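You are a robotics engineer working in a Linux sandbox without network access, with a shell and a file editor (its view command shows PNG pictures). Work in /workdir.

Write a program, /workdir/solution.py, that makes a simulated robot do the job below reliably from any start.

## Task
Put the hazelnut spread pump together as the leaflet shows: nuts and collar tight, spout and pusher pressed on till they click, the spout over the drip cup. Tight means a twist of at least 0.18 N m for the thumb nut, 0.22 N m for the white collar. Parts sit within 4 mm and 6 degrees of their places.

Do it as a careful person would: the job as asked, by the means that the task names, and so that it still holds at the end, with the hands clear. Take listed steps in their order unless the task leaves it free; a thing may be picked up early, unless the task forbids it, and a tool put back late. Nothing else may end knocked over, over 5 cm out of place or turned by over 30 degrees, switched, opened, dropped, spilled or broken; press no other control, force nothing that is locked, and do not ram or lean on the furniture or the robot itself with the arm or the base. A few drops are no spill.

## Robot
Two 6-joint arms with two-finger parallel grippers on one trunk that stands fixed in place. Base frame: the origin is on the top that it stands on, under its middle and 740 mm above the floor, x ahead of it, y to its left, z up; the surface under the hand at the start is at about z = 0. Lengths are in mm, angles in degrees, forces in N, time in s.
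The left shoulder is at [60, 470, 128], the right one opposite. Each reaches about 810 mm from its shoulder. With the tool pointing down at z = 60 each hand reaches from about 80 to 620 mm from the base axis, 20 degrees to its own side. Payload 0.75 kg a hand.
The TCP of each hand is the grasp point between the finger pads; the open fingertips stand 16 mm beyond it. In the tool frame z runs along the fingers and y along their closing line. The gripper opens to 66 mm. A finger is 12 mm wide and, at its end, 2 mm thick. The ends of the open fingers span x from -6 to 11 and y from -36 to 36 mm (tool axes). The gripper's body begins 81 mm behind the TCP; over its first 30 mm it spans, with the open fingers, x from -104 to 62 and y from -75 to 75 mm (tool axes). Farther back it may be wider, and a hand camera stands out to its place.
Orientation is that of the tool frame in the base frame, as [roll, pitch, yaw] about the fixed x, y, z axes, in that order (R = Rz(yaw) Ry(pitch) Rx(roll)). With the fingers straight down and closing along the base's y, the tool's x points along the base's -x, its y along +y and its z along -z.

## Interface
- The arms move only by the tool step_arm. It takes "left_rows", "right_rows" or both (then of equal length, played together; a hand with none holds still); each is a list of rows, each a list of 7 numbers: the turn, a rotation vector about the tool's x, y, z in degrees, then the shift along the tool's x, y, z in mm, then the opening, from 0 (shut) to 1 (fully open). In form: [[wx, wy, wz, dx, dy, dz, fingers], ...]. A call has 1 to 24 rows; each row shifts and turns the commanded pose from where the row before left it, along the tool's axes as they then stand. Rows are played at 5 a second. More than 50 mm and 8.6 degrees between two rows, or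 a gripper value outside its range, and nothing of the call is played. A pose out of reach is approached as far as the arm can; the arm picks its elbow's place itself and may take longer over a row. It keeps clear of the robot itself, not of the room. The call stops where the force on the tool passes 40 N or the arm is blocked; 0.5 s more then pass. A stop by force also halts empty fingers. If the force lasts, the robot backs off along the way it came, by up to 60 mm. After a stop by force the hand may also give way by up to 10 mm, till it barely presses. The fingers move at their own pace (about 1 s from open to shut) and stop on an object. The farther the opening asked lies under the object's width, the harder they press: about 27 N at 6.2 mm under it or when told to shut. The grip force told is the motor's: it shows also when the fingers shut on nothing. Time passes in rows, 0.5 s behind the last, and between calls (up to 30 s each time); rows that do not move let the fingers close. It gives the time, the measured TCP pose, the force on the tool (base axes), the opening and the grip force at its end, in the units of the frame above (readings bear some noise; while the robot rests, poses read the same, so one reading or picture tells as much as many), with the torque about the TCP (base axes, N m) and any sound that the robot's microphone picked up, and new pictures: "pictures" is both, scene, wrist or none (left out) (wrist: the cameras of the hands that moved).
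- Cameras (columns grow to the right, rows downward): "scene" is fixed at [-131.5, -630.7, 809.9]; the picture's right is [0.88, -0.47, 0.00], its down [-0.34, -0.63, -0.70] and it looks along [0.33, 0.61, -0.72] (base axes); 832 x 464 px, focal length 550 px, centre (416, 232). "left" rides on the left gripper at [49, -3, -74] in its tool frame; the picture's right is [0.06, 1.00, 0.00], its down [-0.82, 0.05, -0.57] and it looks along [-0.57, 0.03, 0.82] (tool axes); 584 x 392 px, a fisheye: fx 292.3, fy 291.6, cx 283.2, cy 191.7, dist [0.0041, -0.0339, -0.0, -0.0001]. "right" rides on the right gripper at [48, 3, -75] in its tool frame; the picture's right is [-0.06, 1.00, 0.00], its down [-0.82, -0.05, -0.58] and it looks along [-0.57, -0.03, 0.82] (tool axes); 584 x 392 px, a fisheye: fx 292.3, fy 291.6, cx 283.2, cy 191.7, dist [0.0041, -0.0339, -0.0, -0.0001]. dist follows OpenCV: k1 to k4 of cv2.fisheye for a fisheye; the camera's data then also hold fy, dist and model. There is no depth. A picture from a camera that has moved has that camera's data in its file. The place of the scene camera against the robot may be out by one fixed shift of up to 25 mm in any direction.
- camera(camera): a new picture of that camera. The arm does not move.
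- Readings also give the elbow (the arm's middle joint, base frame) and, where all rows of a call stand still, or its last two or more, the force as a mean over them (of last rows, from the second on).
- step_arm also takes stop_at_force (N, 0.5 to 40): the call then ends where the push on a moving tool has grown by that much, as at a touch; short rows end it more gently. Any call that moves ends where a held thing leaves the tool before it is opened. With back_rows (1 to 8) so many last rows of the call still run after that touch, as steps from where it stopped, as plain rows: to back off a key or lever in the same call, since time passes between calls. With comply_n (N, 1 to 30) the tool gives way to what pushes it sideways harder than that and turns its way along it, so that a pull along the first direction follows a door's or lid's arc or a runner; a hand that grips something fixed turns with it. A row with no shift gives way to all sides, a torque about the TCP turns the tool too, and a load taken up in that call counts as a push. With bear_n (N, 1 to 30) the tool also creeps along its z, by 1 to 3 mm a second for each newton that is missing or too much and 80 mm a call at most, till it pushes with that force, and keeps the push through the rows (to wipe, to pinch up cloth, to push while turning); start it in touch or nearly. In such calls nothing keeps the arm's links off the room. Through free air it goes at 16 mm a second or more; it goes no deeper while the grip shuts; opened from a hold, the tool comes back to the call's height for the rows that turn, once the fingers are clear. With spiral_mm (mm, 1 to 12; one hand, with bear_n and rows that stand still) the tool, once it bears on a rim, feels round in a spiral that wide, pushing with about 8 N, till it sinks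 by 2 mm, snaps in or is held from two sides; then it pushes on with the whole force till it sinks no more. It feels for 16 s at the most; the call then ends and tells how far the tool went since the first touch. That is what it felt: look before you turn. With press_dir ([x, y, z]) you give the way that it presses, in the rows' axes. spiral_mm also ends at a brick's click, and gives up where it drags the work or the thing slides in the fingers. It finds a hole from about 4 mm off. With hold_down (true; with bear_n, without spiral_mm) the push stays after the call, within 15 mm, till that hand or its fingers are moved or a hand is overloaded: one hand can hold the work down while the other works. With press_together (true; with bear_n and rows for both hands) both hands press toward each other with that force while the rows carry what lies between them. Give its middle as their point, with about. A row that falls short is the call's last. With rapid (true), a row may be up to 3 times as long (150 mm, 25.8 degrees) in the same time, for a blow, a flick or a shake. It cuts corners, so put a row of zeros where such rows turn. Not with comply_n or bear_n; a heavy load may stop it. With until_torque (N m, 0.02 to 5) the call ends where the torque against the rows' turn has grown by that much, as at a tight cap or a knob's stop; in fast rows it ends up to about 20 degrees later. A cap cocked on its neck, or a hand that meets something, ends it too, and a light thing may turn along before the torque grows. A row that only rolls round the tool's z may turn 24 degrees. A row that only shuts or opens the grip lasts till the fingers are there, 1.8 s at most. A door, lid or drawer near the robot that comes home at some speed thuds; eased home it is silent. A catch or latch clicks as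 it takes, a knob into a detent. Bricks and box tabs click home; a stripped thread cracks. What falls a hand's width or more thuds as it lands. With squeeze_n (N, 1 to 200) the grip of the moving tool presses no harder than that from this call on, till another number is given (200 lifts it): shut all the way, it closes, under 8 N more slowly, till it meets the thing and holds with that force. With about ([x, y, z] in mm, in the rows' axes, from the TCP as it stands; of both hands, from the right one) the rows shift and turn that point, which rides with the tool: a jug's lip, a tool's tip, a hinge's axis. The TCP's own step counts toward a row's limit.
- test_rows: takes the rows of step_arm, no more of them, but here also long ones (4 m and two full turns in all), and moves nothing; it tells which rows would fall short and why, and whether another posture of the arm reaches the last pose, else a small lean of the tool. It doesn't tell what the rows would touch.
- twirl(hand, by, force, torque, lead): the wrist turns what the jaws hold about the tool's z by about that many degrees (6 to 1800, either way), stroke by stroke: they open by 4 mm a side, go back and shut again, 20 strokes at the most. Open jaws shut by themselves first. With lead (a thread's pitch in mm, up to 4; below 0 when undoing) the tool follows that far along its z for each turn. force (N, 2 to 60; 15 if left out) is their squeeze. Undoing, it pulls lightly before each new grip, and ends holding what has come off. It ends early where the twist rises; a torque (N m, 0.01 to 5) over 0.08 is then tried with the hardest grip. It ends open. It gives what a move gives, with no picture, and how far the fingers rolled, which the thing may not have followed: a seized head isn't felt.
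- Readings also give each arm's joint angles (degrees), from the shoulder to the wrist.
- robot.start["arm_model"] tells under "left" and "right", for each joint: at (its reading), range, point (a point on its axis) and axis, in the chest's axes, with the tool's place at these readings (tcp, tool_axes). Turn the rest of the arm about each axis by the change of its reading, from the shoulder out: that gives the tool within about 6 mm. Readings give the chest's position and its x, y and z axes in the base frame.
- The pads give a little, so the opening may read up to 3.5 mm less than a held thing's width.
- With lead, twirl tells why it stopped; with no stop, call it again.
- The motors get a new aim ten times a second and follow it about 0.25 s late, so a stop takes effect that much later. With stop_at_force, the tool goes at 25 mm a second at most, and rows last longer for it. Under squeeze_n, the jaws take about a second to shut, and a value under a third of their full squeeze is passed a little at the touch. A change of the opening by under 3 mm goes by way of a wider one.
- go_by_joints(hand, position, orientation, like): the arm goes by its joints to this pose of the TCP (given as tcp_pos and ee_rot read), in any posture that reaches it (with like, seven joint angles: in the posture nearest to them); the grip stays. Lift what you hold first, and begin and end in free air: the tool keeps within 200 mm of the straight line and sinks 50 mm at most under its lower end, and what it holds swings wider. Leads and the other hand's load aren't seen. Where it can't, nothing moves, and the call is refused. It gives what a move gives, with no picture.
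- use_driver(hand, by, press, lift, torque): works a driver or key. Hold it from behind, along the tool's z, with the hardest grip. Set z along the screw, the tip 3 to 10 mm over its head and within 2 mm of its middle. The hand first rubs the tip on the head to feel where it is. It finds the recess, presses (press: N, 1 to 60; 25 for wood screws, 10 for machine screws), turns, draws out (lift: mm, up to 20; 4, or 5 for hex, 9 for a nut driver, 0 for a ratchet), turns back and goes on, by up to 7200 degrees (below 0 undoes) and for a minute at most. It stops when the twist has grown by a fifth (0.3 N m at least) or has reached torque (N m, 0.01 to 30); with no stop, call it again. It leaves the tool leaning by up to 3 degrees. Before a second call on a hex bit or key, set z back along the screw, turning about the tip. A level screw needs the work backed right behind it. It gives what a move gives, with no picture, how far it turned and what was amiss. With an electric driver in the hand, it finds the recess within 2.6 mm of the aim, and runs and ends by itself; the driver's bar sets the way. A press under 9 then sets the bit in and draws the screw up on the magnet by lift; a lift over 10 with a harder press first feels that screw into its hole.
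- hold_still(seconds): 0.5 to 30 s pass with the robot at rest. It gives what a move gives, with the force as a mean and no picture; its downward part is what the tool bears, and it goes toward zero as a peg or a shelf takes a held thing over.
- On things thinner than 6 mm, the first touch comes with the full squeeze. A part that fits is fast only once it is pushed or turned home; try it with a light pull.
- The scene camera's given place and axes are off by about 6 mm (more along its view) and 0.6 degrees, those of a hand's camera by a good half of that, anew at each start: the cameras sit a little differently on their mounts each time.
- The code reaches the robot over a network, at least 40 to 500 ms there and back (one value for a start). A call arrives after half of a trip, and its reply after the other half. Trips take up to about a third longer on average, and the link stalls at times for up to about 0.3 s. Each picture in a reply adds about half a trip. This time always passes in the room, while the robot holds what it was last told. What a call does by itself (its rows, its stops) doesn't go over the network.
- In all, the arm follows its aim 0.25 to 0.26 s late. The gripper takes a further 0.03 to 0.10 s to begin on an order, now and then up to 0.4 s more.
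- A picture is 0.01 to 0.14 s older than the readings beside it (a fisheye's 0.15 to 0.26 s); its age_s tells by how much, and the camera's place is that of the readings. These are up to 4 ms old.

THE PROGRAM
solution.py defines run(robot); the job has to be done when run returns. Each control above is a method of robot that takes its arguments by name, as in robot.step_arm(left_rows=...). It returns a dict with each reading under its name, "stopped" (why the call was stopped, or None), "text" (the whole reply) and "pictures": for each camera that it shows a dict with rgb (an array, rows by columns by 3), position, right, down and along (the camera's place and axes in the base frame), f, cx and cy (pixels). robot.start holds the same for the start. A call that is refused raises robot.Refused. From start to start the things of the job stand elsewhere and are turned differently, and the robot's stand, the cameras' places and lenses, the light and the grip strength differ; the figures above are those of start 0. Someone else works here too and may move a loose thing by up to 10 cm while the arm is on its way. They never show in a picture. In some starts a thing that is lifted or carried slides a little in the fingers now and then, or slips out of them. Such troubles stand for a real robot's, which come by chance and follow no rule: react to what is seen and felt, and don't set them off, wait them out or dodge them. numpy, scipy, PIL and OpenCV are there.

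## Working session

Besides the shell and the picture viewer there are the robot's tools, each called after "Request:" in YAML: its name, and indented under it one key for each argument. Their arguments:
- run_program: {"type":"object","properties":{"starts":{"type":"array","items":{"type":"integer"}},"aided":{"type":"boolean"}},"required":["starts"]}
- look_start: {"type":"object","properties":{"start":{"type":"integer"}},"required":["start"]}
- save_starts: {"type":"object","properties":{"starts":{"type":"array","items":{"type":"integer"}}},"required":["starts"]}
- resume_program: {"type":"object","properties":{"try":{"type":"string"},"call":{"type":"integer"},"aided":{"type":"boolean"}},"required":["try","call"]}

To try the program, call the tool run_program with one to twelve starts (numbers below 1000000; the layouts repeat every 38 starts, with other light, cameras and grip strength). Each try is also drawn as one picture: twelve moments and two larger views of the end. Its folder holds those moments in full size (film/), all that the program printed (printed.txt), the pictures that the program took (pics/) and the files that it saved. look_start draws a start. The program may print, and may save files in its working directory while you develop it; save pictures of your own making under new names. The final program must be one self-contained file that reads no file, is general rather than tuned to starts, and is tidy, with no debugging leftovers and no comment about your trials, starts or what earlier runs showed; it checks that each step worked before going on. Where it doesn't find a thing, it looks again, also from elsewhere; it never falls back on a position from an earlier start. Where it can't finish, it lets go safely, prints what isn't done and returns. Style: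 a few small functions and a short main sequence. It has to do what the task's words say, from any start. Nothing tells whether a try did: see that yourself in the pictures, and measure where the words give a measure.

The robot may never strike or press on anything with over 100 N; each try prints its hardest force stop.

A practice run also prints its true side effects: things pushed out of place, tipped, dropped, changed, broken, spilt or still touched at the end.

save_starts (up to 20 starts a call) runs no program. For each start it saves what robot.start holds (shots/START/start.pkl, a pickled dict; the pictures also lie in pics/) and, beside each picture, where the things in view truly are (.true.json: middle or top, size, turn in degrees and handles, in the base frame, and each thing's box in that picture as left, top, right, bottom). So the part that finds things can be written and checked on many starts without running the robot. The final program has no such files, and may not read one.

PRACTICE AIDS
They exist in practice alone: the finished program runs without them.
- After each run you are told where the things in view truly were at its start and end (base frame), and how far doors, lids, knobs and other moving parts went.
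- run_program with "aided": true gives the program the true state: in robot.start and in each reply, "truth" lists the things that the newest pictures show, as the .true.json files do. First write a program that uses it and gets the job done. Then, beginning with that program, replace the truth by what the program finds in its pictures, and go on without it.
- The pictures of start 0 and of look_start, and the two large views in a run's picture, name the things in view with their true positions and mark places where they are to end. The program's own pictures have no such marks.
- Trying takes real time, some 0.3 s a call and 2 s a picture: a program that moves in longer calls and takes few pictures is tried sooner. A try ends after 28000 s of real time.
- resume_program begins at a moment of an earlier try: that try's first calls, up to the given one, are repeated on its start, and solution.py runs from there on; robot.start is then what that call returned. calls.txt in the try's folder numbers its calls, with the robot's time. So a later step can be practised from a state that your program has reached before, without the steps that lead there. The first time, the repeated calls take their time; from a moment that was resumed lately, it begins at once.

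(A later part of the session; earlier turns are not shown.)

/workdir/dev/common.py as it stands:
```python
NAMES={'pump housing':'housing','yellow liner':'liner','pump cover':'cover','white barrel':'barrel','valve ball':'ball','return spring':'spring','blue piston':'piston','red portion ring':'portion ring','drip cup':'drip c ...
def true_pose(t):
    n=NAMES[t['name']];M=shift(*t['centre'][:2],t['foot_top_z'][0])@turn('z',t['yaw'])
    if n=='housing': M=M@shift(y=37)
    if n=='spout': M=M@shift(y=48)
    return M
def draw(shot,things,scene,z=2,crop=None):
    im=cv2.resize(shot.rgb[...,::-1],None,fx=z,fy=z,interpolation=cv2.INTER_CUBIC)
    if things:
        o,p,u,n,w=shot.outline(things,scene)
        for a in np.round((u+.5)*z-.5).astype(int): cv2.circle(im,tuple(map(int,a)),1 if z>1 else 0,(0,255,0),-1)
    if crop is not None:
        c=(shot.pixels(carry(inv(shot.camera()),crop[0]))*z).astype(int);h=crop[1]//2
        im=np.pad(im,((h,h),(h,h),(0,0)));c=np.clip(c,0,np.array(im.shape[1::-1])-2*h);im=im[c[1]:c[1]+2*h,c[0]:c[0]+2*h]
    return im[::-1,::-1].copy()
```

```bash
cd /workdir; cat src/e_hand.py src/f_planning.py
```

```text
# ---------------------------------------------------------------- moving a hand

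WIDEST, FARTHEST, OVER_ALL = 66, 592, 165
REST = np.array([15.0, -25, 95, 5, 120, -45])
GRIP_POINT = shift(1, 0, 8)
BODY_BALLS = np.array([(0, y, -98, 26) for y in (-60, -30, 0, 30, 60)] + [(x, 0, -106, 28) for x in (-40, -62, -84)]
                      + [(48, 0, -86, 24), (0, 0, -135, 48), (0, 0, -185, 48)])


def raised(pose, height):
    return shift(z=height) @ pose


def blend(start, end, count):
    """Poses on the straight way from one pose to another."""
    share = np.arange(1, count + 1)[:, None] / count
    poses = start @ as_pose(share * as_steps(inv(start) @ end) * (1, 1, 1, 0, 0, 0))
    poses[:, :3, 3] += share * (end[:3, 3] - start[:3, 3])
    return poses


def rows_needed(start, end, pace):
    steps = as_steps(inv(start) @ end)
    return max(norm(steps[:3]) / 8, norm(steps[3:]) / pace)


def finger_balls(gap):
    """Balls (x, y, z and radius in the tool's frame) along the outer edges of the fingers."""
    back, across, side = grid([0, 9, 20, 33, 47, 60, 73], [0, 0.5, 1], [1, -1])
    x = (1 - across) * (-2.4 - 0.36 * back) + across * (7.5 + 0.28 * back)
    return np.c_[x, side * (gap / 2 + 1.3 + 0.43 * back), 15.7 - back, back / 9]


class Hand(Arm):
    """An arm that moves. It is sent to a goal (joint angles) plus a bias that makes up for the joints' give."""

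    def __init__(self, robot, name):
        super().__init__(name, robot.start)
        self.robot, self.other, self.load, self.opening, self.bias = robot, self, None, WIDEST, np.zeros(6)
        self.take_up()

    @property
    def pose(self):
        return self.tool()

    def meant(self):
        return self.tool(self.goal)

    def lag(self):
        """How far the hand is above its goal; each further mm is a push of about one newton."""
        return self.pose[2, 3] - self.meant()[2, 3]

    def twist(self):
        """The torque against a right-hand turn about the upright, as the last joint feels it."""
        along = self.reading()[:3, 2]
        return np.dot(self.reply[self.name + "_ft_torque"], along) / along[2]

    def holds(self):
        return self.load is not None and -2 < self.gap() - GRIPS[self.load.name].width < 4

    def call(self, control, **arguments):
        self.reply = self.other.reply = getattr(self.robot, control)(**arguments)

    def take_up(self):
        """Goes on from where the robot itself has left the arm."""
        self.goal, self.bias = self.joints(), np.zeros(6)
        self.aim = links(self.side, self.goal)[2]

    def fix_aim(self):
        """Gives the arm its commanded pose outright, as rows only change it. To be done in free air."""
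        aim = links(self.side, self.goal)[2]
        angles = Rotation.from_matrix(aim[:3, :3]).as_euler("xyz", degrees=True)
        with contextlib.suppress(self.robot.Refused):
            self.call("go_by_joints", hand=self.name, position=aim[:3, 3].tolist(), orientation=angles.tolist(),
                      like=self.reply[self.name + "_joint angles"])
            self.aim, self.bias = aim, np.zeros(6)

    def play(self, path=(), still=2, **options):
        """Takes the joints along a path; tells whether it got to the end or was stopped by the torque asked for."""
        rows = []
        for self.goal in path:
            aim = links(self.side, self.goal + self.bias)[2]
            for pose in blend(self.aim, aim, int(rows_needed(self.aim, aim, 48) / 1.03) + 1):
                rows.append([*as_steps(inv(self.aim) @ pose).tolist(), self.opening / WIDEST])
                self.aim = pose
        rows += [[0, 0, 0, 0, 0, 0, self.opening / WIDEST]] * still
        for first in range(0, len(rows), 24):
            self.call("step_arm", **{self.name + "_rows": rows[first:first + 24]}, **options)
            if why := self.reply["stopped"]:
                self.take_up()
                self.other.fix_aim()
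                if "torque" not in why:
                    raise Trouble(why)
                return False
        return True

    def move(self, pose, pace=30, **options):
        start = self.meant()
        return self.play(self.solve(blend(start, pose, int(rows_needed(start, pose, pace)) + 1))[0], **options)

    def arc(self, start, end):
        """A path on which all joints turn evenly."""
        rough = self.tool(np.linspace(start, end, 9))
        count = max(sum(rows_needed(a, b, 40) for a, b in zip(rough, rough[1:])), abs(end - start).max() / 7)
        return np.linspace(start, end, int(count * 1.1) + 2)[1:]

    def rise(self, pose, height, pace=30):
        """A path straight up from a pose, drawn in toward the shoulder where it would be out of reach."""
        poses = raised(pose, np.linspace(0, height, int(height / pace) + 2))
        wrist = poses[:, :3, 3] - WRIST * poses[:, :3, 2] - self.shoulder
        inward = np.minimum(np.sqrt((FARTHEST + 5) ** 2 - wrist[:, 2] ** 2) / norm(wrist[:, :2], axis=1) - 1, 0)
        poses[:, :2, 3] += wrist[:, :2] * inward[:, None]
        return np.clip(self.solve(poses)[0], *(JOINT_RANGE + (2, -2)).T)

    def lift(self, height):
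        self.play(self.rise(self.meant(), height + max(self.lag(), 0), 12)[1:], still=3)

    def grip(self, opening, squeeze=200):
        self.opening = min(opening, WIDEST)
        self.play(still=2, squeeze_n=squeeze)

    def nudge(self, pose, drop, gain=0.0):
        """Goes to a pose's place and turn, but only so much down; with a gain, makes up for the joints' sideways error."""
        self.bias = np.clip(self.bias - gain * (self.joints() - self.solve(raised(self.meant(), self.lag()))[0]), -3, 3)
        self.move(raised(pose, self.meant()[2, 3] - drop - pose[2, 3]), pace=4)

    def settle(self, pose, tips=GRIP_POINT[None, :3, 3], near=0.5):
        """Comes down to a pose in steps, till the tips (points in the tool's frame) are there."""
        for count in range(16):
            miss = carry(self.pose, tips) - carry(pose, tips)
            aside, above = norm(miss[:, :2], axis=1).max(), miss[:, 2].mean()
            if aside < near * (1 + count / 10) and -3 < above < 1.2:
                return note("settled", count, aside, above, self.lag())  # dev
                return
            if above <= -3:
                self.lift(24 - above)
            else:
                self.nudge(pose, max(0.5 * above, above - 9, 0) + 0.4 * (above > 1), 0.7 if count else 0)
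        if aside > 3 * near or abs(above) > 4:
            raise Trouble("the hand does not come to rest at its place")

    def look(self):
        return Shot(self, self.robot.camera(camera=self.name)["pictures"][self.name])
# ---------------------------------------------------------------- planning

TURNS, LEANS = np.arange(0, 360, 15), np.array([0, 8, 16, 24, 32, 40, 48, 60, 75, 90, -8, -16, -24, -32, -40, -48])
WORK_RANGE = np.array([(-25, 125), (-60, 66), (6, 165), (-120, 120), (15, 122), (-171, 171)])
APPROACH_GAP, RELEASE_GAP = 18, 10
Grip = collections.namedtuple("Grip", "height width wall squeeze", defaults=(0, 200))
GRIPS = {"drip cup": Grip(12.5, 2.4, (26.5, 34)), "liner": Grip(79, 2.6, 47.8), "cover": Grip(17, 43), "thumb nut": Grip(12.5, 26.3),
         "barrel": Grip(118, 42), "ball": Grip(11, 16), "spring": Grip(60, 24), "piston": Grip(80, 12), "collar": Grip(18, 54),
         "portion ring": Grip(12.5, 24), "spout": Grip(16, 27), "pusher": Grip(14, 40)}


def grips_of(part):
    """The tool's poses in a part's frame, by turn about the part's axis and by lean, and what speaks against each."""
    height, _, wall, _ = GRIPS[part.name]
    turns, leans, sides = np.meshgrid(TURNS, LEANS, [1, -1] if wall else [0], indexing="ij")
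    off = np.resize(wall, 2)[turns // 90 % 2] * sides
    poses = turn("z", turns) @ shift(0, off, height + np.minimum(abs(leans), 40) / 20) @ turn("y", 180 - leans) @ inv(GRIP_POINT)
    cost = (leans / np.where(leans > 0, 24, 12)) ** 2 + np.where((turns % 90 > 0) & (not np.isscalar(wall)), np.inf, 0)
    for solid in part.solids:
        held = abs(solid.distance(carry(inv(solid.place), poses[0, 0, 0, :3] @ GRIP_POINT[:, 3]))) < GRIPS[part.name].width / 2 + 3
        balls = BODY_BALLS if held else np.vstack([BODY_BALLS, finger_balls(GRIPS[part.name].width + 4)])
        cost[(solid.distance(carry(inv(solid.place) @ poses, balls[:, :3])) < balls[:, 3]).any(-1)] = np.inf
    return poses.reshape(len(TURNS), -1, 4, 4), cost.reshape(len(TURNS), -1)


class Bench:
    """The robot's hands and all that is known of the table."""

    def __init__(self, robot):
        self.robot, self.hands = robot, [Hand(robot, name) for name in SIDES]
        self.hands[0].other, self.hands[1].other = self.hands[::-1]
        self.scene, self.table = [Thing("stand", np.eye(4))], None

    def named(self, name):
        return [thing for thing in self.scene if thing.name == name]

    @property
    def housing(self):
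        return self.named("housing")[0]

    def clearance(self, hand, joints, gap, apart=None, load=()):
        """How near the arm, with points of a load in the tool's frame, comes to anything at each of these joint angles."""
        elbow, wrist, tool = shift(*hand.errors[6:9]) @ np.array(links(hand.side, joints + hand.errors[:6]))
        balls = np.vstack([finger_balls(gap), BODY_BALLS] + [(*point, 3) for point in load])
        forearm = np.linspace(elbow[:, :3, 3], wrist[:, :3, 3], 6, axis=1)
        points, radii = np.hstack([carry(tool, balls[:, :3]), forearm]), np.r_[balls[:, 3], [45] * 6]
        walls = np.where(points[..., 0] > 100, 60 - self.table.distance(carry(inv(self.table.place), points)), 99)
        room = np.minimum(3 * points[..., 2] - 2 * radii, walls)
        for thing in self.scene:
            near = norm(points - thing.centre(), axis=-1) < thing.radius + 90
            if thing is not apart and near.any():
                room[near] = np.minimum(room[near], thing.distance(points[near]))
        return (room - radii).min(1)

    def strain(self, hand, part, tools, lift, gap):
        """What speaks against each of these tool poses, to be reached from so much above; infinite where one won't do."""
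        cost = np.where(abs(tools[..., 2, 1]) < 0.15, 0.0, np.inf)
        for height in (lift, lift / 2, 0):
            joints, reach = hand.solve(raised(tools, height))
            cost[((joints < WORK_RANGE[:, 0]) | (joints > WORK_RANGE[:, 1])).any(-1) | (reach > FARTHEST)] = np.inf
            left = np.isfinite(cost)
            if left.any():
                room = self.clearance(hand, joints[left], gap, part)
                cost[left] += (np.where(room < 0.5, np.inf, 3 / (1 + abs(room))) + (np.maximum(reach[left] - 555, 0) / 45) ** 2
                               + (joints[left, 3] / 120) ** 2 + (joints[left, 5] / 250) ** 2)
        return cost

    def choose_grip(self, part, start, end, lift):
        """The cost, hand, grip and end pose (of all that look alike) for taking a part from one pose to another."""
        grips, cost = grips_of(part)
        width, best = GRIPS[part.name].width, (np.inf, None, None, None)
        alike = range(len(TURNS)) if part.round else [0] if part.name == "spout" else [0, len(TURNS) // 2]
        for hand in self.hands:
            taking = cost + self.strain(hand, part, start @ grips, 45, min(width + APPROACH_GAP, WIDEST))
            if np.isfinite(taking).any():
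                leaving = self.strain(hand, part, end @ grips, lift, min(width + RELEASE_GAP, WIDEST))
                both = np.array([taking + np.roll(leaving, -k, 0) for k in alike])
                k, i, j = np.unravel_index(both.argmin(), both.shape)
                best = min(best, (both.min(), hand, grips[i, j], end @ turn("z", TURNS[alike[k]])), key=lambda b: b[0])
        return best

    def go_above(self, hand, pose):
        """Takes a hand up, over everything, and to above a pose; the other hand makes room."""
        if abs(hand.other.goal - REST).max() > 1:
            self.park(hand.other)
        self.travel(hand, pose)

    def travel(self, hand, pose):
        load = carry(hand.load.place, hand.load.hull[::9]) if hand.load else np.zeros((0, 3))
        low, ways = np.vstack([finger_balls(hand.gap())[:, :3], BODY_BALLS[:, :3] * 1.2, load]), []
        for height, tuck in itertools.product(OVER_ALL + np.arange(0, 161, 40), (0, 0.5, 1)):
            up, down = (hand.rise(p, max(height - carry(p, low)[:, 2].min(), 0)) for p in (hand.meant(), pose))
            between = (up[-1] + down[-1]) / 2
            between += tuck * (REST - between) * (0, 1, 1, 0, 1, 0)
            across = np.vstack([hand.arc(up[-1], between), hand.arc(between, down[-1])])
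            ways.append((self.clearance(hand, np.vstack([up[-1:], across]), hand.gap(), hand.load, load).min(), up, across))
            if ways[-1][0] > 30:
                break
        room, up, across = max(ways, key=lambda way: way[0])
        if room < 25: note("travel", hand.name, len(ways), room)  # dev
        if room < 3:
            raise Trouble("there is no free way for the hand")
        hand.play(up[1:], still=0)
        hand.fix_aim()
        hand.play(across, still=3)

    def go_down(self, hand, pose):
        """Takes a hand from above a pose down to it."""
        hand.play(hand.rise(pose, max(hand.meant()[2, 3] - pose[2, 3], 0))[-2::-1], still=3)

    def park(self, hand):
        self.travel(hand, hand.tool(REST))
        hand.play(hand.arc(hand.goal, REST))
```

```bash
cd /workdir; cat src/g_looking.py src/h_handling.py src/i_job.py
```

```text
# ---------------------------------------------------------------- keeping track of things

SURVEY = np.array([REST, (20, -5, 75, -10, 90, -90), (25, 5, 65, -20, 120, -110), (45, -10, 80, -15, 100, -110),
                   (65, 5, 70, -30, 95, -110), (72, -10, 80, -20, 110, -55), (80, -20, 90, 0, 115, 20), (50, 5, 65, 20, 115, 40),
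                   (15, 10, 60, 30, 120, 60), (30, -10, 85, 25, 115, 25), (40, -20, 90, 0, 110, -45), (20, -10, 80, 5, 120, -45),
                   (15, -20, 90, -5, 115, -20)])
EASIEST_FIRST = ["housing", "leaflet", "liner", "block", "cover", "barrel", "collar", "drip cup", "pusher", "portion ring",
                 "thumb nut", "thumb nut", "piston", "spout", "spring"]
BALL_REST = shift(93, 0, 27)
IN_HAND, IN_VIEW, AS_BEFORE = (2, 4, 3, 3, 0.8, 3), (0.25, 0.25, 1, 3, 3, 1.5), (0.05, 0.05, 0.1, 0.4, 0.4, 0.3)
PLAY = collections.defaultdict(lambda: (0.5, 0.5, 0.01, 0.6, 0.6, 0.7), {
    "drip cup": (1, 1, 2, 1.5, 1.5, 1), "cover": (0.15, 0.15, 0.4, 0.6, 0.6, 0.3), "barrel": (0.2, 0.2, 0.01, 0.6, 0.6, 0.5),
    "piston": (2.5, 2.5, 0.01, 1, 1, 1.5), "spout": (2, 2, 4, 1, 1, 1.5), "pusher": (2, 2, 0.01, 1, 1, 1.5)})
SEEN = 0.27


def look_over_table(bench):
    """Pictures of the whole table, by one empty hand after the other."""
    shots = []
    for hand in [hand for hand in bench.hands if not hand.load]:
        hand.opening = WIDEST
        for joints in SURVEY:
            hand.play(hand.arc(hand.goal, joints), still=4)
            shots.append(hand.look())
        hand.play(hand.arc(hand.goal, REST))
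    return shots


def survey(bench):
    """Calibrates the arms and finds all things."""
    for hand in bench.hands:
        hand.play(np.vstack([hand.arc(hand.goal, drawn_in := np.r_[hand.goal[0], REST[1:]]), hand.arc(drawn_in, REST)]))
        hand.fix_aim()
    shots = look_over_table(bench)
    for hand in bench.hands:
        sight_camera(hand, [shot for shot in shots if shot.arm is hand])
    calibrate(bench.hands, shots)
    for hand in bench.hands:
        hand.table_tint = table_tint([shot for shot in shots if shot.arm is hand])
    plan = Plan(shots)
    bench.table = plan.table()
    for name in EASIEST_FIRST:
        bench.scene.append(thing := Thing(name, shift(z=-1000)))
        merit = find(thing, plan, bench.scene, bench.table)
        note(name, round(merit, 2), thing.pose[:3, 3], thing.pose[2, 2])  # dev
    bench.scene.append(ball := Thing("ball"))
    ball.base, ball.place = bench.named("block")[0], BALL_REST


def upright(pose):
    """That pose, standing flat on the table."""
    return shift(*pose[:2, 3]) @ turn("z", np.degrees(np.arctan2(pose[1, 0], pose[0, 0])))


def sideways(reach):
    return shift(*grid(*[np.linspace(-reach, reach, 17)] * 2))


def check_on_table(bench, hand, part):
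    """Finds a part anew close to where it was, and waits till it keeps still."""
    thing = part.base or part
    for _ in range(5):
        before, shot = thing.centre(), hand.look()
        slide(thing, [shot], bench.scene, sideways(8))
        fit([shot], bench.scene, [(thing, shift(*thing.centre()), ON_TABLE)])
        merit = match(thing, [shot], bench.scene)
        note("  on table", merit, thing.centre() - before, shot=shot, things=[part])  # dev
        if merit < SEEN:
            break
        if norm(thing.centre() - before) < 3:
            return
        hand.call("hold_still", seconds=1)
    raise Trouble(f"the {part.name} is not where it was")


def check_load(bench, hand):
    """Finds how the load sits in the fingers; gives the picture."""
    part, shot, pivot = hand.load, hand.look(), hand.pose @ GRIP_POINT
    before = part.place  # dev
    steps = grid([0], np.arange(-6, 6.1, 2), [0], np.arange(-4, 4.1), [0], np.arange(-4, 8.1))
    slide(part, [shot], bench.scene, pivot @ as_pose(np.transpose(steps)) @ inv(pivot))
    fit([shot], bench.scene, [(part, pivot, IN_HAND)])
    merit = match(part, [shot], bench.scene)
    note("  load", merit, hand.gap(), as_steps(inv(GRIP_POINT) @ part.place @ inv(before) @ GRIP_POINT), shot=shot, things=[part])  # dev
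    if not hand.holds() or merit < 0.2:
        raise Trouble(f"the {part.name} does not sit in the fingers")
    return shot


def measure_pump(bench, shots):
    """Finds the pump, and each part within its play, as these shots have it: so the arm's remaining errors drop out."""
    housing, parts = bench.housing, [t for t in bench.scene if t.base is bench.housing]
    before = housing.pose  # dev
    housing.put(upright(housing.pose))
    for part in parts:
        part.place = part.seat
    slide(housing, shots, bench.scene, sideways(6))
    pivots = [(part, part.pose @ shift(z=110 * (part.name == "barrel")), PLAY[part.name]) for part in parts]
    fit(shots, bench.scene, [(housing, housing.pose @ shift(z=100), IN_VIEW)] + pivots, CAMERA_SLACK)
    merit = match(housing, shots, bench.scene)
    for shot in shots: note("  pump", merit, as_steps(inv(before) @ housing.pose), shot=shot, things=[housing] + parts)  # dev
    if merit < SEEN:
        raise Trouble("the pump is not where it was")


def view_pump(bench, hand, tool):
    """Measures the pump with the empty hand, from either side of a tool pose over it."""
    for height in range(25, 200, 20):
        views = np.array([hand.rise(tool @ shift(y=y), height)[-1] for y in (0, 35, -35)])
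        if bench.clearance(hand, views, WIDEST).min() > 15:
            break
    hand.opening, shots = WIDEST, []
    bench.go_above(hand, hand.tool(views[0]))
    bench.go_down(hand, hand.tool(views[0]))
    for joints in views[1:]:
        hand.play(hand.arc(hand.goal, joints), still=4)
        shots.append(hand.look())
    measure_pump(bench, shots)
# ---------------------------------------------------------------- handling parts

def take(bench, hand, part, grip):
    """Grips a part where it is and lifts it."""
    _, width, _, squeeze = GRIPS[part.name]
    hand.opening = min(width + APPROACH_GAP, WIDEST)
    bench.go_above(hand, raised(part.pose @ grip, 45))
    check_on_table(bench, hand, part)
    bench.go_down(hand, raised(part.pose @ grip, 45))
    check_on_table(bench, hand, part)
    hand.settle(part.pose @ grip, near=0.9)
    check_on_table(bench, hand, part)
    hand.grip(0, squeeze)
    aside = (inv(grip) @ inv(part.pose) @ hand.pose)[1, 3]
    part.put(shift(*hand.pose[:3, 1] * aside) @ part.pose, hand)
    hand.load = part
    hand.lift(50)
    check_load(bench, hand)


def feel_round(hand, radius, swing):
    """Rubs the load round in a circle, and turns it to and fro by the swing."""
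    centre, middle, angles = hand.meant(), hand.load.pose[:3, 3], np.arange(0, 361, 30)
    swings = shift(*middle) @ turn("z", swing * np.sin(np.radians(3 * angles))) @ shift(*-middle)
    circle = turn("z", angles) @ shift(radius) @ turn("z", -angles) @ swings @ centre
    hand.play(hand.solve(np.array([*circle, centre]))[0])


def lower(hand, target, entry, end):
    """Lowers the load, which enters at one height over the target and rests at another; it feels for the way in."""
    part = hand.load
    tool, tips = target @ inv(part.place), carry(part.place @ np.array(STUDS if part.name == "cover" else [np.eye(4)]), [(0, 0, 0)])[:, 0]
    hand.settle(raised(tool, entry + 5), tips, near=0.4)
    radii, stall = [2, 3, 4, 5], 0
    while (height := part.pose[2, 3] - target[2, 3]) > end - 3:
        note("    lower", height, stall, hand.lag(), (carry(hand.pose, tips) - carry(tool, tips))[:, :2].ravel(), hand.reply[hand.name + "_ft_force"])  # dev
        drop, feeling = 2 if height > entry - 4 or height < end + 8 or stall > 1.5 else 5, stall > 4
        if not feeling:
            hand.nudge(tool, drop, 0.5 * (height > entry + 2))
        elif height < end + 3:
            return
        elif radii:
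            feel_round(hand, radii.pop(0), 1.5 * (len(tips) > 1))
        else:
            raise Trouble(f"the {part.name} does not go in")
        sunk = height + target[2, 3] - part.pose[2, 3]
        if feeling and sunk > 2:
            tool, stall = raised(hand.pose, tool[2, 3] - hand.pose[2, 3]), 0
        elif not feeling and height < entry + 2.5:
            stall = max(stall + drop - sunk - 0.1 * sunk, 0)


def let_go(hand, base):
    part, hand.load = hand.load, None
    part.put(part.pose, base)
    hand.grip(hand.gap() + RELEASE_GAP)
    hand.lift(45)


def plan_strokes(bench, part):
    """The hand, and its tool poses in the part's frame, for the best strokes about the part's axis."""
    best, turns = (0, None, None), np.arange(0, -720, -5)
    for hand, lean in itertools.product(bench.hands, range(0, 43, 6)):
        grips = turn("z", turns) @ shift(z=GRIPS[part.name].height + lean / 20) @ turn("y", 180 - lean) @ shift(z=-GRIP_POINT[2, 3])
        tools = bench.housing.pose @ part.seat @ grips
        fine = np.isfinite(bench.strain(hand, part, tools, 25, GRIPS[part.name].width + RELEASE_GAP))
        fine[1:] &= abs(np.diff(hand.solve(tools)[0], axis=0)).max(1) < 15
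        for run in np.split(np.arange(len(turns)), np.flatnonzero(~fine)):
            run = run[2:-1]
            run = run[max(len(run) - 49, 0) // 2:][:49]
            if (merit := len(run) / (1 + (lean > 0) + lean / 20)) > best[0] and len(run) > 8:
                best = merit, hand, grips[run]
    if not best[0]:
        raise Trouble(f"no hand can turn the {part.name}")
    return best[1:]


def tighten(hand, path, idle, tight):
    """Turns on slowly till the twist is well over what is asked for; tells whether it got there."""
    twists = [0]
    for joints in path[1:12]:
        hand.play([joints], still=3)
        twists.append(hand.twist() - idle)
        if twists[-1] > 1.6 * tight or twists[-1] < max(twists) - 0.08:
            break
    note("  tighten", np.round(twists, 2).tolist(), idle, hand.gap())  # dev
    return np.mean(sorted(twists)[-2:]) > 1.25 * tight


def screw(bench, part, pitch, tight):
    """Turns a part down its thread, stroke by stroke, and tightens it."""
    hand, grips = plan_strokes(bench, part)
    width, home, leaning = GRIPS[part.name].width, SEATS[part.name], grips[0, 2, 2] > -0.999
    stroke, idles, meets = 5 * (len(grips) - 1), [], False
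    note("strokes", hand.name, stroke, np.degrees(np.arccos(-grips[0, 2, 2])), hand.solve(part.pose @ grips[[0, -1]])[0])  # dev

    def tools():
        return shift(*(part.pose - bench.housing.pose @ part.seat)[:3, 3]) @ bench.housing.pose @ part.seat @ grips

    hand.opening = min(width + RELEASE_GAP, WIDEST)
    bench.go_above(hand, raised(tools()[0], 25))
    bench.go_down(hand, raised(tools()[0], 25))
    for count in range(int(500 * (part.seat[2, 3] - home) / pitch / stroke) + 8):
        if leaning or count % 3 == 0 or meets:
            measure_pump(bench, [hand.look()])
        hand.settle(tools()[0], near=0.6)
        hand.grip(0)
        if abs(hand.gap() - width) > 3:
            raise Trouble(f"the fingers have missed the {part.name}")
        path, before = hand.solve(raised(tools(), hand.meant()[2, 3] - tools()[0, 2, 3]))[0], hand.pose
        if meets and tighten(hand, path, np.median(idles or [0.05]), tight):
            hand.grip(width + RELEASE_GAP)
            hand.lift(45)
            return hand
        meets = not hand.play(path[abs(path - hand.goal).sum(1).argmin() + 1:], until_torque=0.1)
        idles += [] if meets else [hand.twist()]
        done = norm((tools() - hand.pose)[:, :3, :3], axis=(1, 2)).argmin()
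        note("  stroke", count, 5 * done, meets, hand.twist(), (hand.pose - tools()[done])[:3, 3], hand.reply[hand.name + "_ft_force"], hand.gap())  # dev
        part.place = part.seat = raised(part.seat, max(-pitch * 5 * done / 360, home - part.seat[2, 3]))
        hand.grip(width + RELEASE_GAP)
        if leaning or meets:
            hand.lift(25)
        if meets:
            hand.fix_aim()
        hand.play(hand.solve(raised(tools(), hand.meant()[2, 3] - tools()[done, 2, 3])[done::-1])[0], still=3)
    raise Trouble(f"the {part.name} does not get tight")
# ---------------------------------------------------------------- the job

Step = collections.namedtuple("Step", "name onto spot entry end")
SEATS = {"drip cup": 7, "liner": 13.5, "cover": 107, "thumb nut": 113, "barrel": 23, "ball": 30, "spring": 32, "piston": 102,
         "collar": 121, "portion ring": 149, "spout": 178, "pusher": 203}
THREADS = {"thumb nut": (1, 0.18), "collar": (3, 0.22)}
STEPS = [Step("drip cup", "housing", (0, -102), 2, 0), Step("liner", "housing", (0, 0), 69, 0), Step("cover", "housing", (0, 0), 20, 0),
         Step("thumb nut", "housing", (72, 0), 14, 6), Step("thumb nut", "housing", (-72, 0), 14, 6),
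         Step("barrel", "cover", (0, 0), 108, 0), Step("ball", "barrel", (0, 0), 119, 120), Step("spring", "barrel", (0, 0), 113, 68),
         Step("piston", "barrel", (0, 0), 43, 0), Step("collar", "piston", (0, 0), 49, 10), Step("portion ring", "piston", (0, 0), 45, 0),
         Step("spout", "piston", (0, 0), 16, 0), Step("pusher", "spout", (0, 0), 12, 0)]


def target_of(bench, step, seat):
    """The seat in the pump, shifted with the top of the part that it goes onto."""
    onto, pose = bench.named(step.onto)[0], bench.housing.pose @ seat
    if onto is bench.housing:
        return pose
    top = (0, 0, onto.hull[:, 2].max())
    return shift(*(carry(onto.pose, top) - carry(bench.housing.pose @ onto.seat, top))[:2]) @ pose


def fetch(bench, step, part):
    """Takes a part in that grip which also suits its seat; gives the seat as it is turned for that grip."""
    seat = shift(*step.spot, SEATS[step.name])
    cost, hand, grip, end = bench.choose_grip(part, part.pose, raised(bench.housing.pose @ seat, step.end), step.entry - step.end + 25)
    seat = raised(inv(bench.housing.pose) @ end, -step.end)
    seat[:3, 3] = (*step.spot, SEATS[step.name])
    note("==", step.name, cost, hand.name, hand.solve(part.pose @ grip), hand.solve(end @ grip), "lean", np.degrees(np.arcsin(-grip[2, 0])))  # dev
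    view_pump(bench, hand, raised(end, step.entry - step.end) @ grip)
    take(bench, hand, part, grip)
    return seat


def insert(bench, step, part, seat):
    """Brings the held part into its seat and lets it go there."""
    hand, housing = part.base, bench.housing
    over = raised(target_of(bench, step, seat), step.entry + 25)
    bench.go_above(hand, over @ inv(part.place))
    bench.go_down(hand, over @ inv(part.place))
    shot = check_load(bench, hand)
    before = housing.pose  # dev
    fit([shot], bench.scene, [(housing, housing.pose @ shift(z=100), AS_BEFORE)], passes=(2.5, 1.5, 1))
    merit = match(housing, [shot], bench.scene, trust=30)
    note("  over", merit, as_steps(inv(before) @ housing.pose), shot=shot, things=[t for t in bench.scene if t.rides_on(housing)] + [part])  # dev
    if merit < SEEN:
        raise Trouble("the pump is not where it was")
    lower(hand, target_of(bench, step, seat), step.entry, step.end)
    check_load(bench, hand)
    return hand
```

```bash
cd /workdir; cat dev/harness.py dev/probe.py dev/notes.py dev/env.py; cat solution.py
```

```text
"""Runs the src modules with logging (development only)."""
import sys,glob,pickle,time,os,traceback,hashlib
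sys.path.insert(0,'/workdir/dev')
for f in sorted(glob.glob('/workdir/src/*.py')): exec(compile(open(f).read(),f,'exec'))
from lab import Log,load
exec(open('/workdir/dev/common.py').read())
np.set_printoptions(precision=1,suppress=True,linewidth=200)
LOG=[];DEV=dict(n=0,bench=None,calls=0,truth=[])
class Rec(Log):
    def __getattr__(s,n):
        g=Log.__getattr__(s,n)
        def f(**kw):
            r=g(**kw);DEV['calls']+=1
            if r.get('truth'): DEV['truth']=r['truth']
            ex=[l for l in r['text'].split('\n') if l.startswith(('sound','heard')) or 'click' in l or 'thud' in l or 'crack' in l]
            if ex: print('   SOUND',DEV['calls'],ex)
            return r
        return f
def note(*a,shot=None,things=()):
    a=[round(float(x),2) if isinstance(x,(float,np.floating)) else x for x in a]
    if shot is not None:
        DEV['n']+=1;a=[f"<{DEV['n']}>"]+a;im=draw(shot,list(things),DEV['bench'].scene);cv2.imwrite(f"n{DEV['n']:03d}.jpg",im,[1,92])
        for t in things[-1:]: a.append(true_note(t))
    print(f"[{DEV['calls']}]",*a,flush=True)
def true_note(t):
    T=[x for x in DEV['truth'] if NAMES.get(x['name'])==t.name]
    if not T: return ''
    x=min(T,key=lambda x:norm(x['centre']-t.centre()));H=[h for h in DEV['truth'] if 'housing' in h['name']];B=DEV['bench'].named('housing')[0]
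    if H and norm((t.centre()-B.pose[:3,3])[:2])<150 and (t.base is not None):
        Hp=true_pose(H[0]);return f"| rel: mine {carry(inv(B.pose),t.centre())} tilt {np.degrees(np.arccos(min(1,t.pose[2,2]))):.1f} true {carry(inv(Hp),x['centre'])} tilt {x['tilt']} yaw {(x['yaw']-H[0]['yaw']+180)%360-180} z {x['foot_top_z']}"
    return f"| mine-true {t.centre()-x['centre']} tilt {np.degrees(np.arccos(min(1,t.pose[2,2]))):.1f}/{x['tilt']}"
def save(bench,name,**extra):
    r=bench.robot;bench.robot=None
    for h in bench.hands: h.robot=h.other=None;h.reply={k:v for k,v in h.reply.items() if k!='pictures'}
    idx={id(o):i for i,o in enumerate(bench.hands+bench.scene)}
    st=dict(calls=DEV['calls'],table=(bench.table.size,bench.table.place),hands=[{k:(idx.get(id(v)) if k=='load' else v) for k,v in h.__dict__.items()} for h in bench.hands],scene=[(t.name,idx.get(id(t.base)),t.place) for t in bench.scene],seats=[t.seat for t in bench.scene],extra=extra)
    pickle.dump(st,open(name,'wb'));bench.robot=r
    for h in bench.hands: h.robot=r
    bench.hands[0].other,bench.hands[1].other=bench.hands[::-1]
    print('saved',name,'at call',DEV['calls'])
def restore(robot,name):
    st=pickle.load(open(name,'rb'));b=Bench.__new__(Bench);b.robot=robot;b.hands=[Hand.__new__(Hand) for _ in SIDES];b.scene=[Thing(n,p) for n,_,p in st['scene']];O=b.hands+b.scene
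    for t,(_,i,_) in zip(b.scene,st['scene']): t.base=None if i is None else O[i]
    for h,d in zip(b.hands,st['hands']): h.__dict__.update(d);h.robot=robot;h.load=None if d['load'] is None else O[d['load']]
    b.hands[0].other,b.hands[1].other=b.hands[::-1];b.extra=st.get('extra')
    for t,x in zip(b.scene,st.get('seats',[])): t.seat=x
    if b.named('ball')[0].base is None: b.named('ball')[0].put(b.named('ball')[0].pose,b.named('block')[0])
    b.table=Solid('table',st['table'][0],-5000,5000,0,st['table'][1]);DEV['bench']=b;DEV['calls']=st['calls'];return b
def begin(robot):
    """A bench at the start; the survey is taken from an earlier run of the same start where there is one."""
    key='/workdir/dev/cache/'+hashlib.md5(str([np.round(robot.start['pictures'][h]['f'],2) for h in SIDES]).encode()).hexdigest()[:8]+'.pkl'
    if os.path.exists(key):
        b=restore(robot,key);DEV['calls']=0
        for h in b.hands:
            h.reply=robot.start;h.bias=np.zeros(6);h.take_up();d=np.r_[h.goal[0],REST[1:]];h.play(np.vstack([h.arc(h.goal,d),h.arc(d,REST)]));h.fix_aim()
    else:
        DEV['bench']=b=Bench(robot);survey(b);save(b,key);save(b,'survey.pkl')
    return b
def pick(b,name,seat,entry,end=0,k=0,only=None):
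    part=b.named(name)[k];H=b.named('housing')[0]
    cost,hand,grip,at=b.choose_grip(part,part.pose,raised(H.pose@seat,end),entry-end+30);seat=raised(inv(H.pose)@at,-end)
    note('==',name,cost,hand.name,hand.solve(part.pose@grip),hand.solve(at@grip),'lean',np.degrees(np.arcsin(-grip[2,0])))
    for h in b.hands:
        if h is not hand: b.park(h)
    take(b,hand,part,grip);return hand,part,seat
def state(hand,tool,tips,tag=''):
    note(tag,'h',round(carry(hand.pose,tips)[:,2].mean()-carry(tool,tips)[:,2].mean(),1),'lag',round(hand.pose[2,3]-hand.tool(hand.goal)[2,3],1),(carry(hand.pose,tips)-carry(tool,tips))[:,:2].ravel(),'rot',as_steps(inv(tool)@hand.pose)[:3],'F',hand.reply[hand.name+'_ft_force'],'q',np.round(hand.joints()-hand.goal,2).tolist(),hand.gap())
def creep(hand,tool,tips,entry,end=0):
    state(hand,tool,tips);base=None
    for k in range(40):
        h=hand.pose[2,3]-tool[2,3];lag=hand.pose[2,3]-hand.tool(hand.goal)[2,3]
        if h>entry+2.5: base=lag
        touch=base is not None and lag-base>1.5
        if touch and lag-base>5 or h<end-2: break
        hand.nudge(tool,max(min(0.4*(h-entry-3),8),1.5) if h>entry-4 else 5,gain=0 if k==0 or touch or h<entry else 0.6);state(hand,tool,tips)
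def spiral(hand,tool,tips,n=8,w=3,rows=2):
    hand.reply=hand.robot.step_arm(**{hand.name+'_rows':[[0,0,0,0,0,0,hand.opening/WIDEST]]*rows},bear_n=n,spiral_mm=w,press_dir=(-hand.pose[2,:3]).tolist())
    print(hand.reply['text'][:700]);hand.take_up();state(hand,tool,tips,'spiral')
def done(b,hand,part):
    let_go(b,hand,b.named('housing')[0]);note('left',shot=hand.look(),things=[part])
def resume(robot,f):
    robot=Rec(robot);b=restore(robot,'/workdir/runs/'+f)
    for h in b.hands: h.reply=robot.start if 'time' in robot.start else h.reply
    return b
def reply_for_all(b,r):
    for h in b.hands: h.reply=r
def txt(r): return ' | '.join(l for l in r['text'].split('\n') if not l.startswith(('left_','right_','chest','time')) and 'allow a turn' not in l)
def tru(name):
    return [(t['centre'],t['yaw'],t['tilt'],t['foot_top_z']) for t in DEV['truth'] if NAMES.get(t['name'])==name]
def twirl(hand,by,**kw):
    r=hand.robot.twirl(hand=hand.name,by=by,**kw);hand.reply=r;hand.take_up();note('twirl',by,kw,txt(r),hand.pose[:3,3],hand.joints(),'T',r[hand.name+'_ft_torque'],hand.gap(),r['time']);return r
def side(b,R,dist=190,z=120):
    H=b.named('housing')[0];c=H.pose[:3,3]+(0,0,z);d=unit((c-R.shoulder)*(1,1,0));az=np.degrees(np.arctan2(d[1],d[0]))
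    view=shift(*(c-d*dist+(0,0,40)))@turn('z',az)@turn('y',180-35);b.go_above(R,view);b.go_down(R,view)
def peek(b,R,tag,things):
    R.reply=R.robot.hold_still(seconds=.5);note(tag,shot=R.look(),things=things)
def pump(b): H=b.named('housing')[0];return [t for t in b.scene if t.rides_on(H)]
def rows(hand,R,**kw):
    r=hand.robot.step_arm(**{hand.name+'_rows':[list(x)+[hand.opening/WIDEST] for x in R]},**kw);hand.reply=r;return r
def tz(hand): return float(np.array(hand.reply[hand.name+'_ft_torque'])@hand.pose[:3,2])
def roll(hand,by,step=12,still=2,**kw):
    n=int(np.ceil(abs(by)/step));q=hand.joints()[5]
    r=rows(hand,[[0,0,by/n,0,0,0]]*n+[[0]*6]*still,**kw)
    note('roll',by,'went',-hand.side*(hand.joints()[5]-q),'Tz',tz(hand),'pos',hand.pose[:3,3],'F',r[hand.name+'_ft_force'],hand.gap(),r['stopped'],'t',r['time']);return r
def do(b,i,release=True):
    step=STEPS[i];part=[t for t in b.named(step.name) if t.base is not b.housing][0]
    seat=fetch(b,step,part);hand=insert(b,step,part,seat)
    if not release: return hand,part,seat
    let_go(hand,b.housing);part.seat=raised(seat,step.end if step.name in THREADS else 0)
    measure_pump(b,[hand.look()])
    if step.name in THREADS:
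        save(b,f'on{i}.pkl');hand=screw(b,part,*THREADS[step.name]);part.seat=seat;measure_pump(b,[hand.look()])
    save(b,f'step{i}.pkl')
import sys,cv2,numpy as np,glob
from mont import mont
ks=eval('list(np.r_['+sys.argv[2]+'])');ims=[];z=float(sys.argv[3]) if len(sys.argv)>3 else .75
for k in ks:
    im=cv2.imread(f'/workdir/runs/{sys.argv[1]}/n{k:03d}.jpg')
    if im is None: continue
    im=cv2.resize(im[120:,284:884],None,fx=z,fy=z,interpolation=cv2.INTER_AREA);cv2.putText(im,str(k),(5,22),0,.7,(0,255,255),2);ims.append(im)
cv2.imwrite('/tmp/a.png',mont(ims,min(len(ims),int(1850/(600*z)))))
import sys,glob,pickle,time,os
sys.path.insert(0,'/workdir/dev')
for f in sorted(glob.glob('/workdir/src/*.py')): exec(compile(open(f).read(),f,'exec'))
from lab import load
from mont import mont
from truth import things as truths
np.set_printoptions(precision=2,suppress=True,linewidth=200)
SURVEYS={s:f'/workdir/runs/014_start{s}' for s in (0,1,6,8,19,27,36)}|{s:f'/workdir/runs/015_start{s}' for s in (2,3,10,29,37)}
def shots_of(run,arms=None):
    L=load(run);arms=arms or [Arm(h,L[0][2]) for h in SIDES];S=[]
    for n,kw,r in L[1:]:
        for a in arms:
            if 'time' in r: a.reply=r
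            if a.name in r.get('pictures',{}): S.append(Shot(a,r['pictures'][a.name]));S[-1].truth=r.get('truth')
    return arms,S
exec(open('/workdir/dev/common.py').read())
def note(*a,**k): pass
LOG=[]
def true_scene(s):
    return [Thing(NAMES[t['name']],true_pose(t)) for t in truths(s) if t['name'] in NAMES and NAMES[t['name']] in SHAPES and t['tilt']<5]
def surveyed(s):
    arms,S=shots_of(SURVEYS[s])
    for a,(e,m) in zip(arms,pickle.load(open(SURVEYS[s]+'/cal.pkl','rb'))): a.errors,a.sighted=e,m
    for x in S: x.mask_fingers()
    for a in arms: a.table_tint=table_tint([x for x in S if x.arm is a])
    return arms,S
_t0=truths
def truths(s):
    if s not in SURVEYS: return _t0(s)
    f=SURVEYS[s]+'/truth.pkl'
    if not os.path.exists(f):
        T={(t['name'],tuple(t['centre'])):t for t in _t0(s)}
        for n,kw,r in load(SURVEYS[s]):
            for t in r.get('truth',[]):
                if not any(k[0]==t['name'] and norm(np.array(k[1])-t['centre'])<5 for k in T): T[(t['name'],tuple(t['centre']))]=t
        pickle.dump(list(T.values()),open(f,'wb'))
    return pickle.load(open(f,'rb'))
exec(open('/workdir/dev/harness.py').read())
exec(open('/workdir/dev/probe.py').read())
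def run(robot):
    robot=Rec(robot);b=begin(robot)
    for i in range(9): do(b,i)
```

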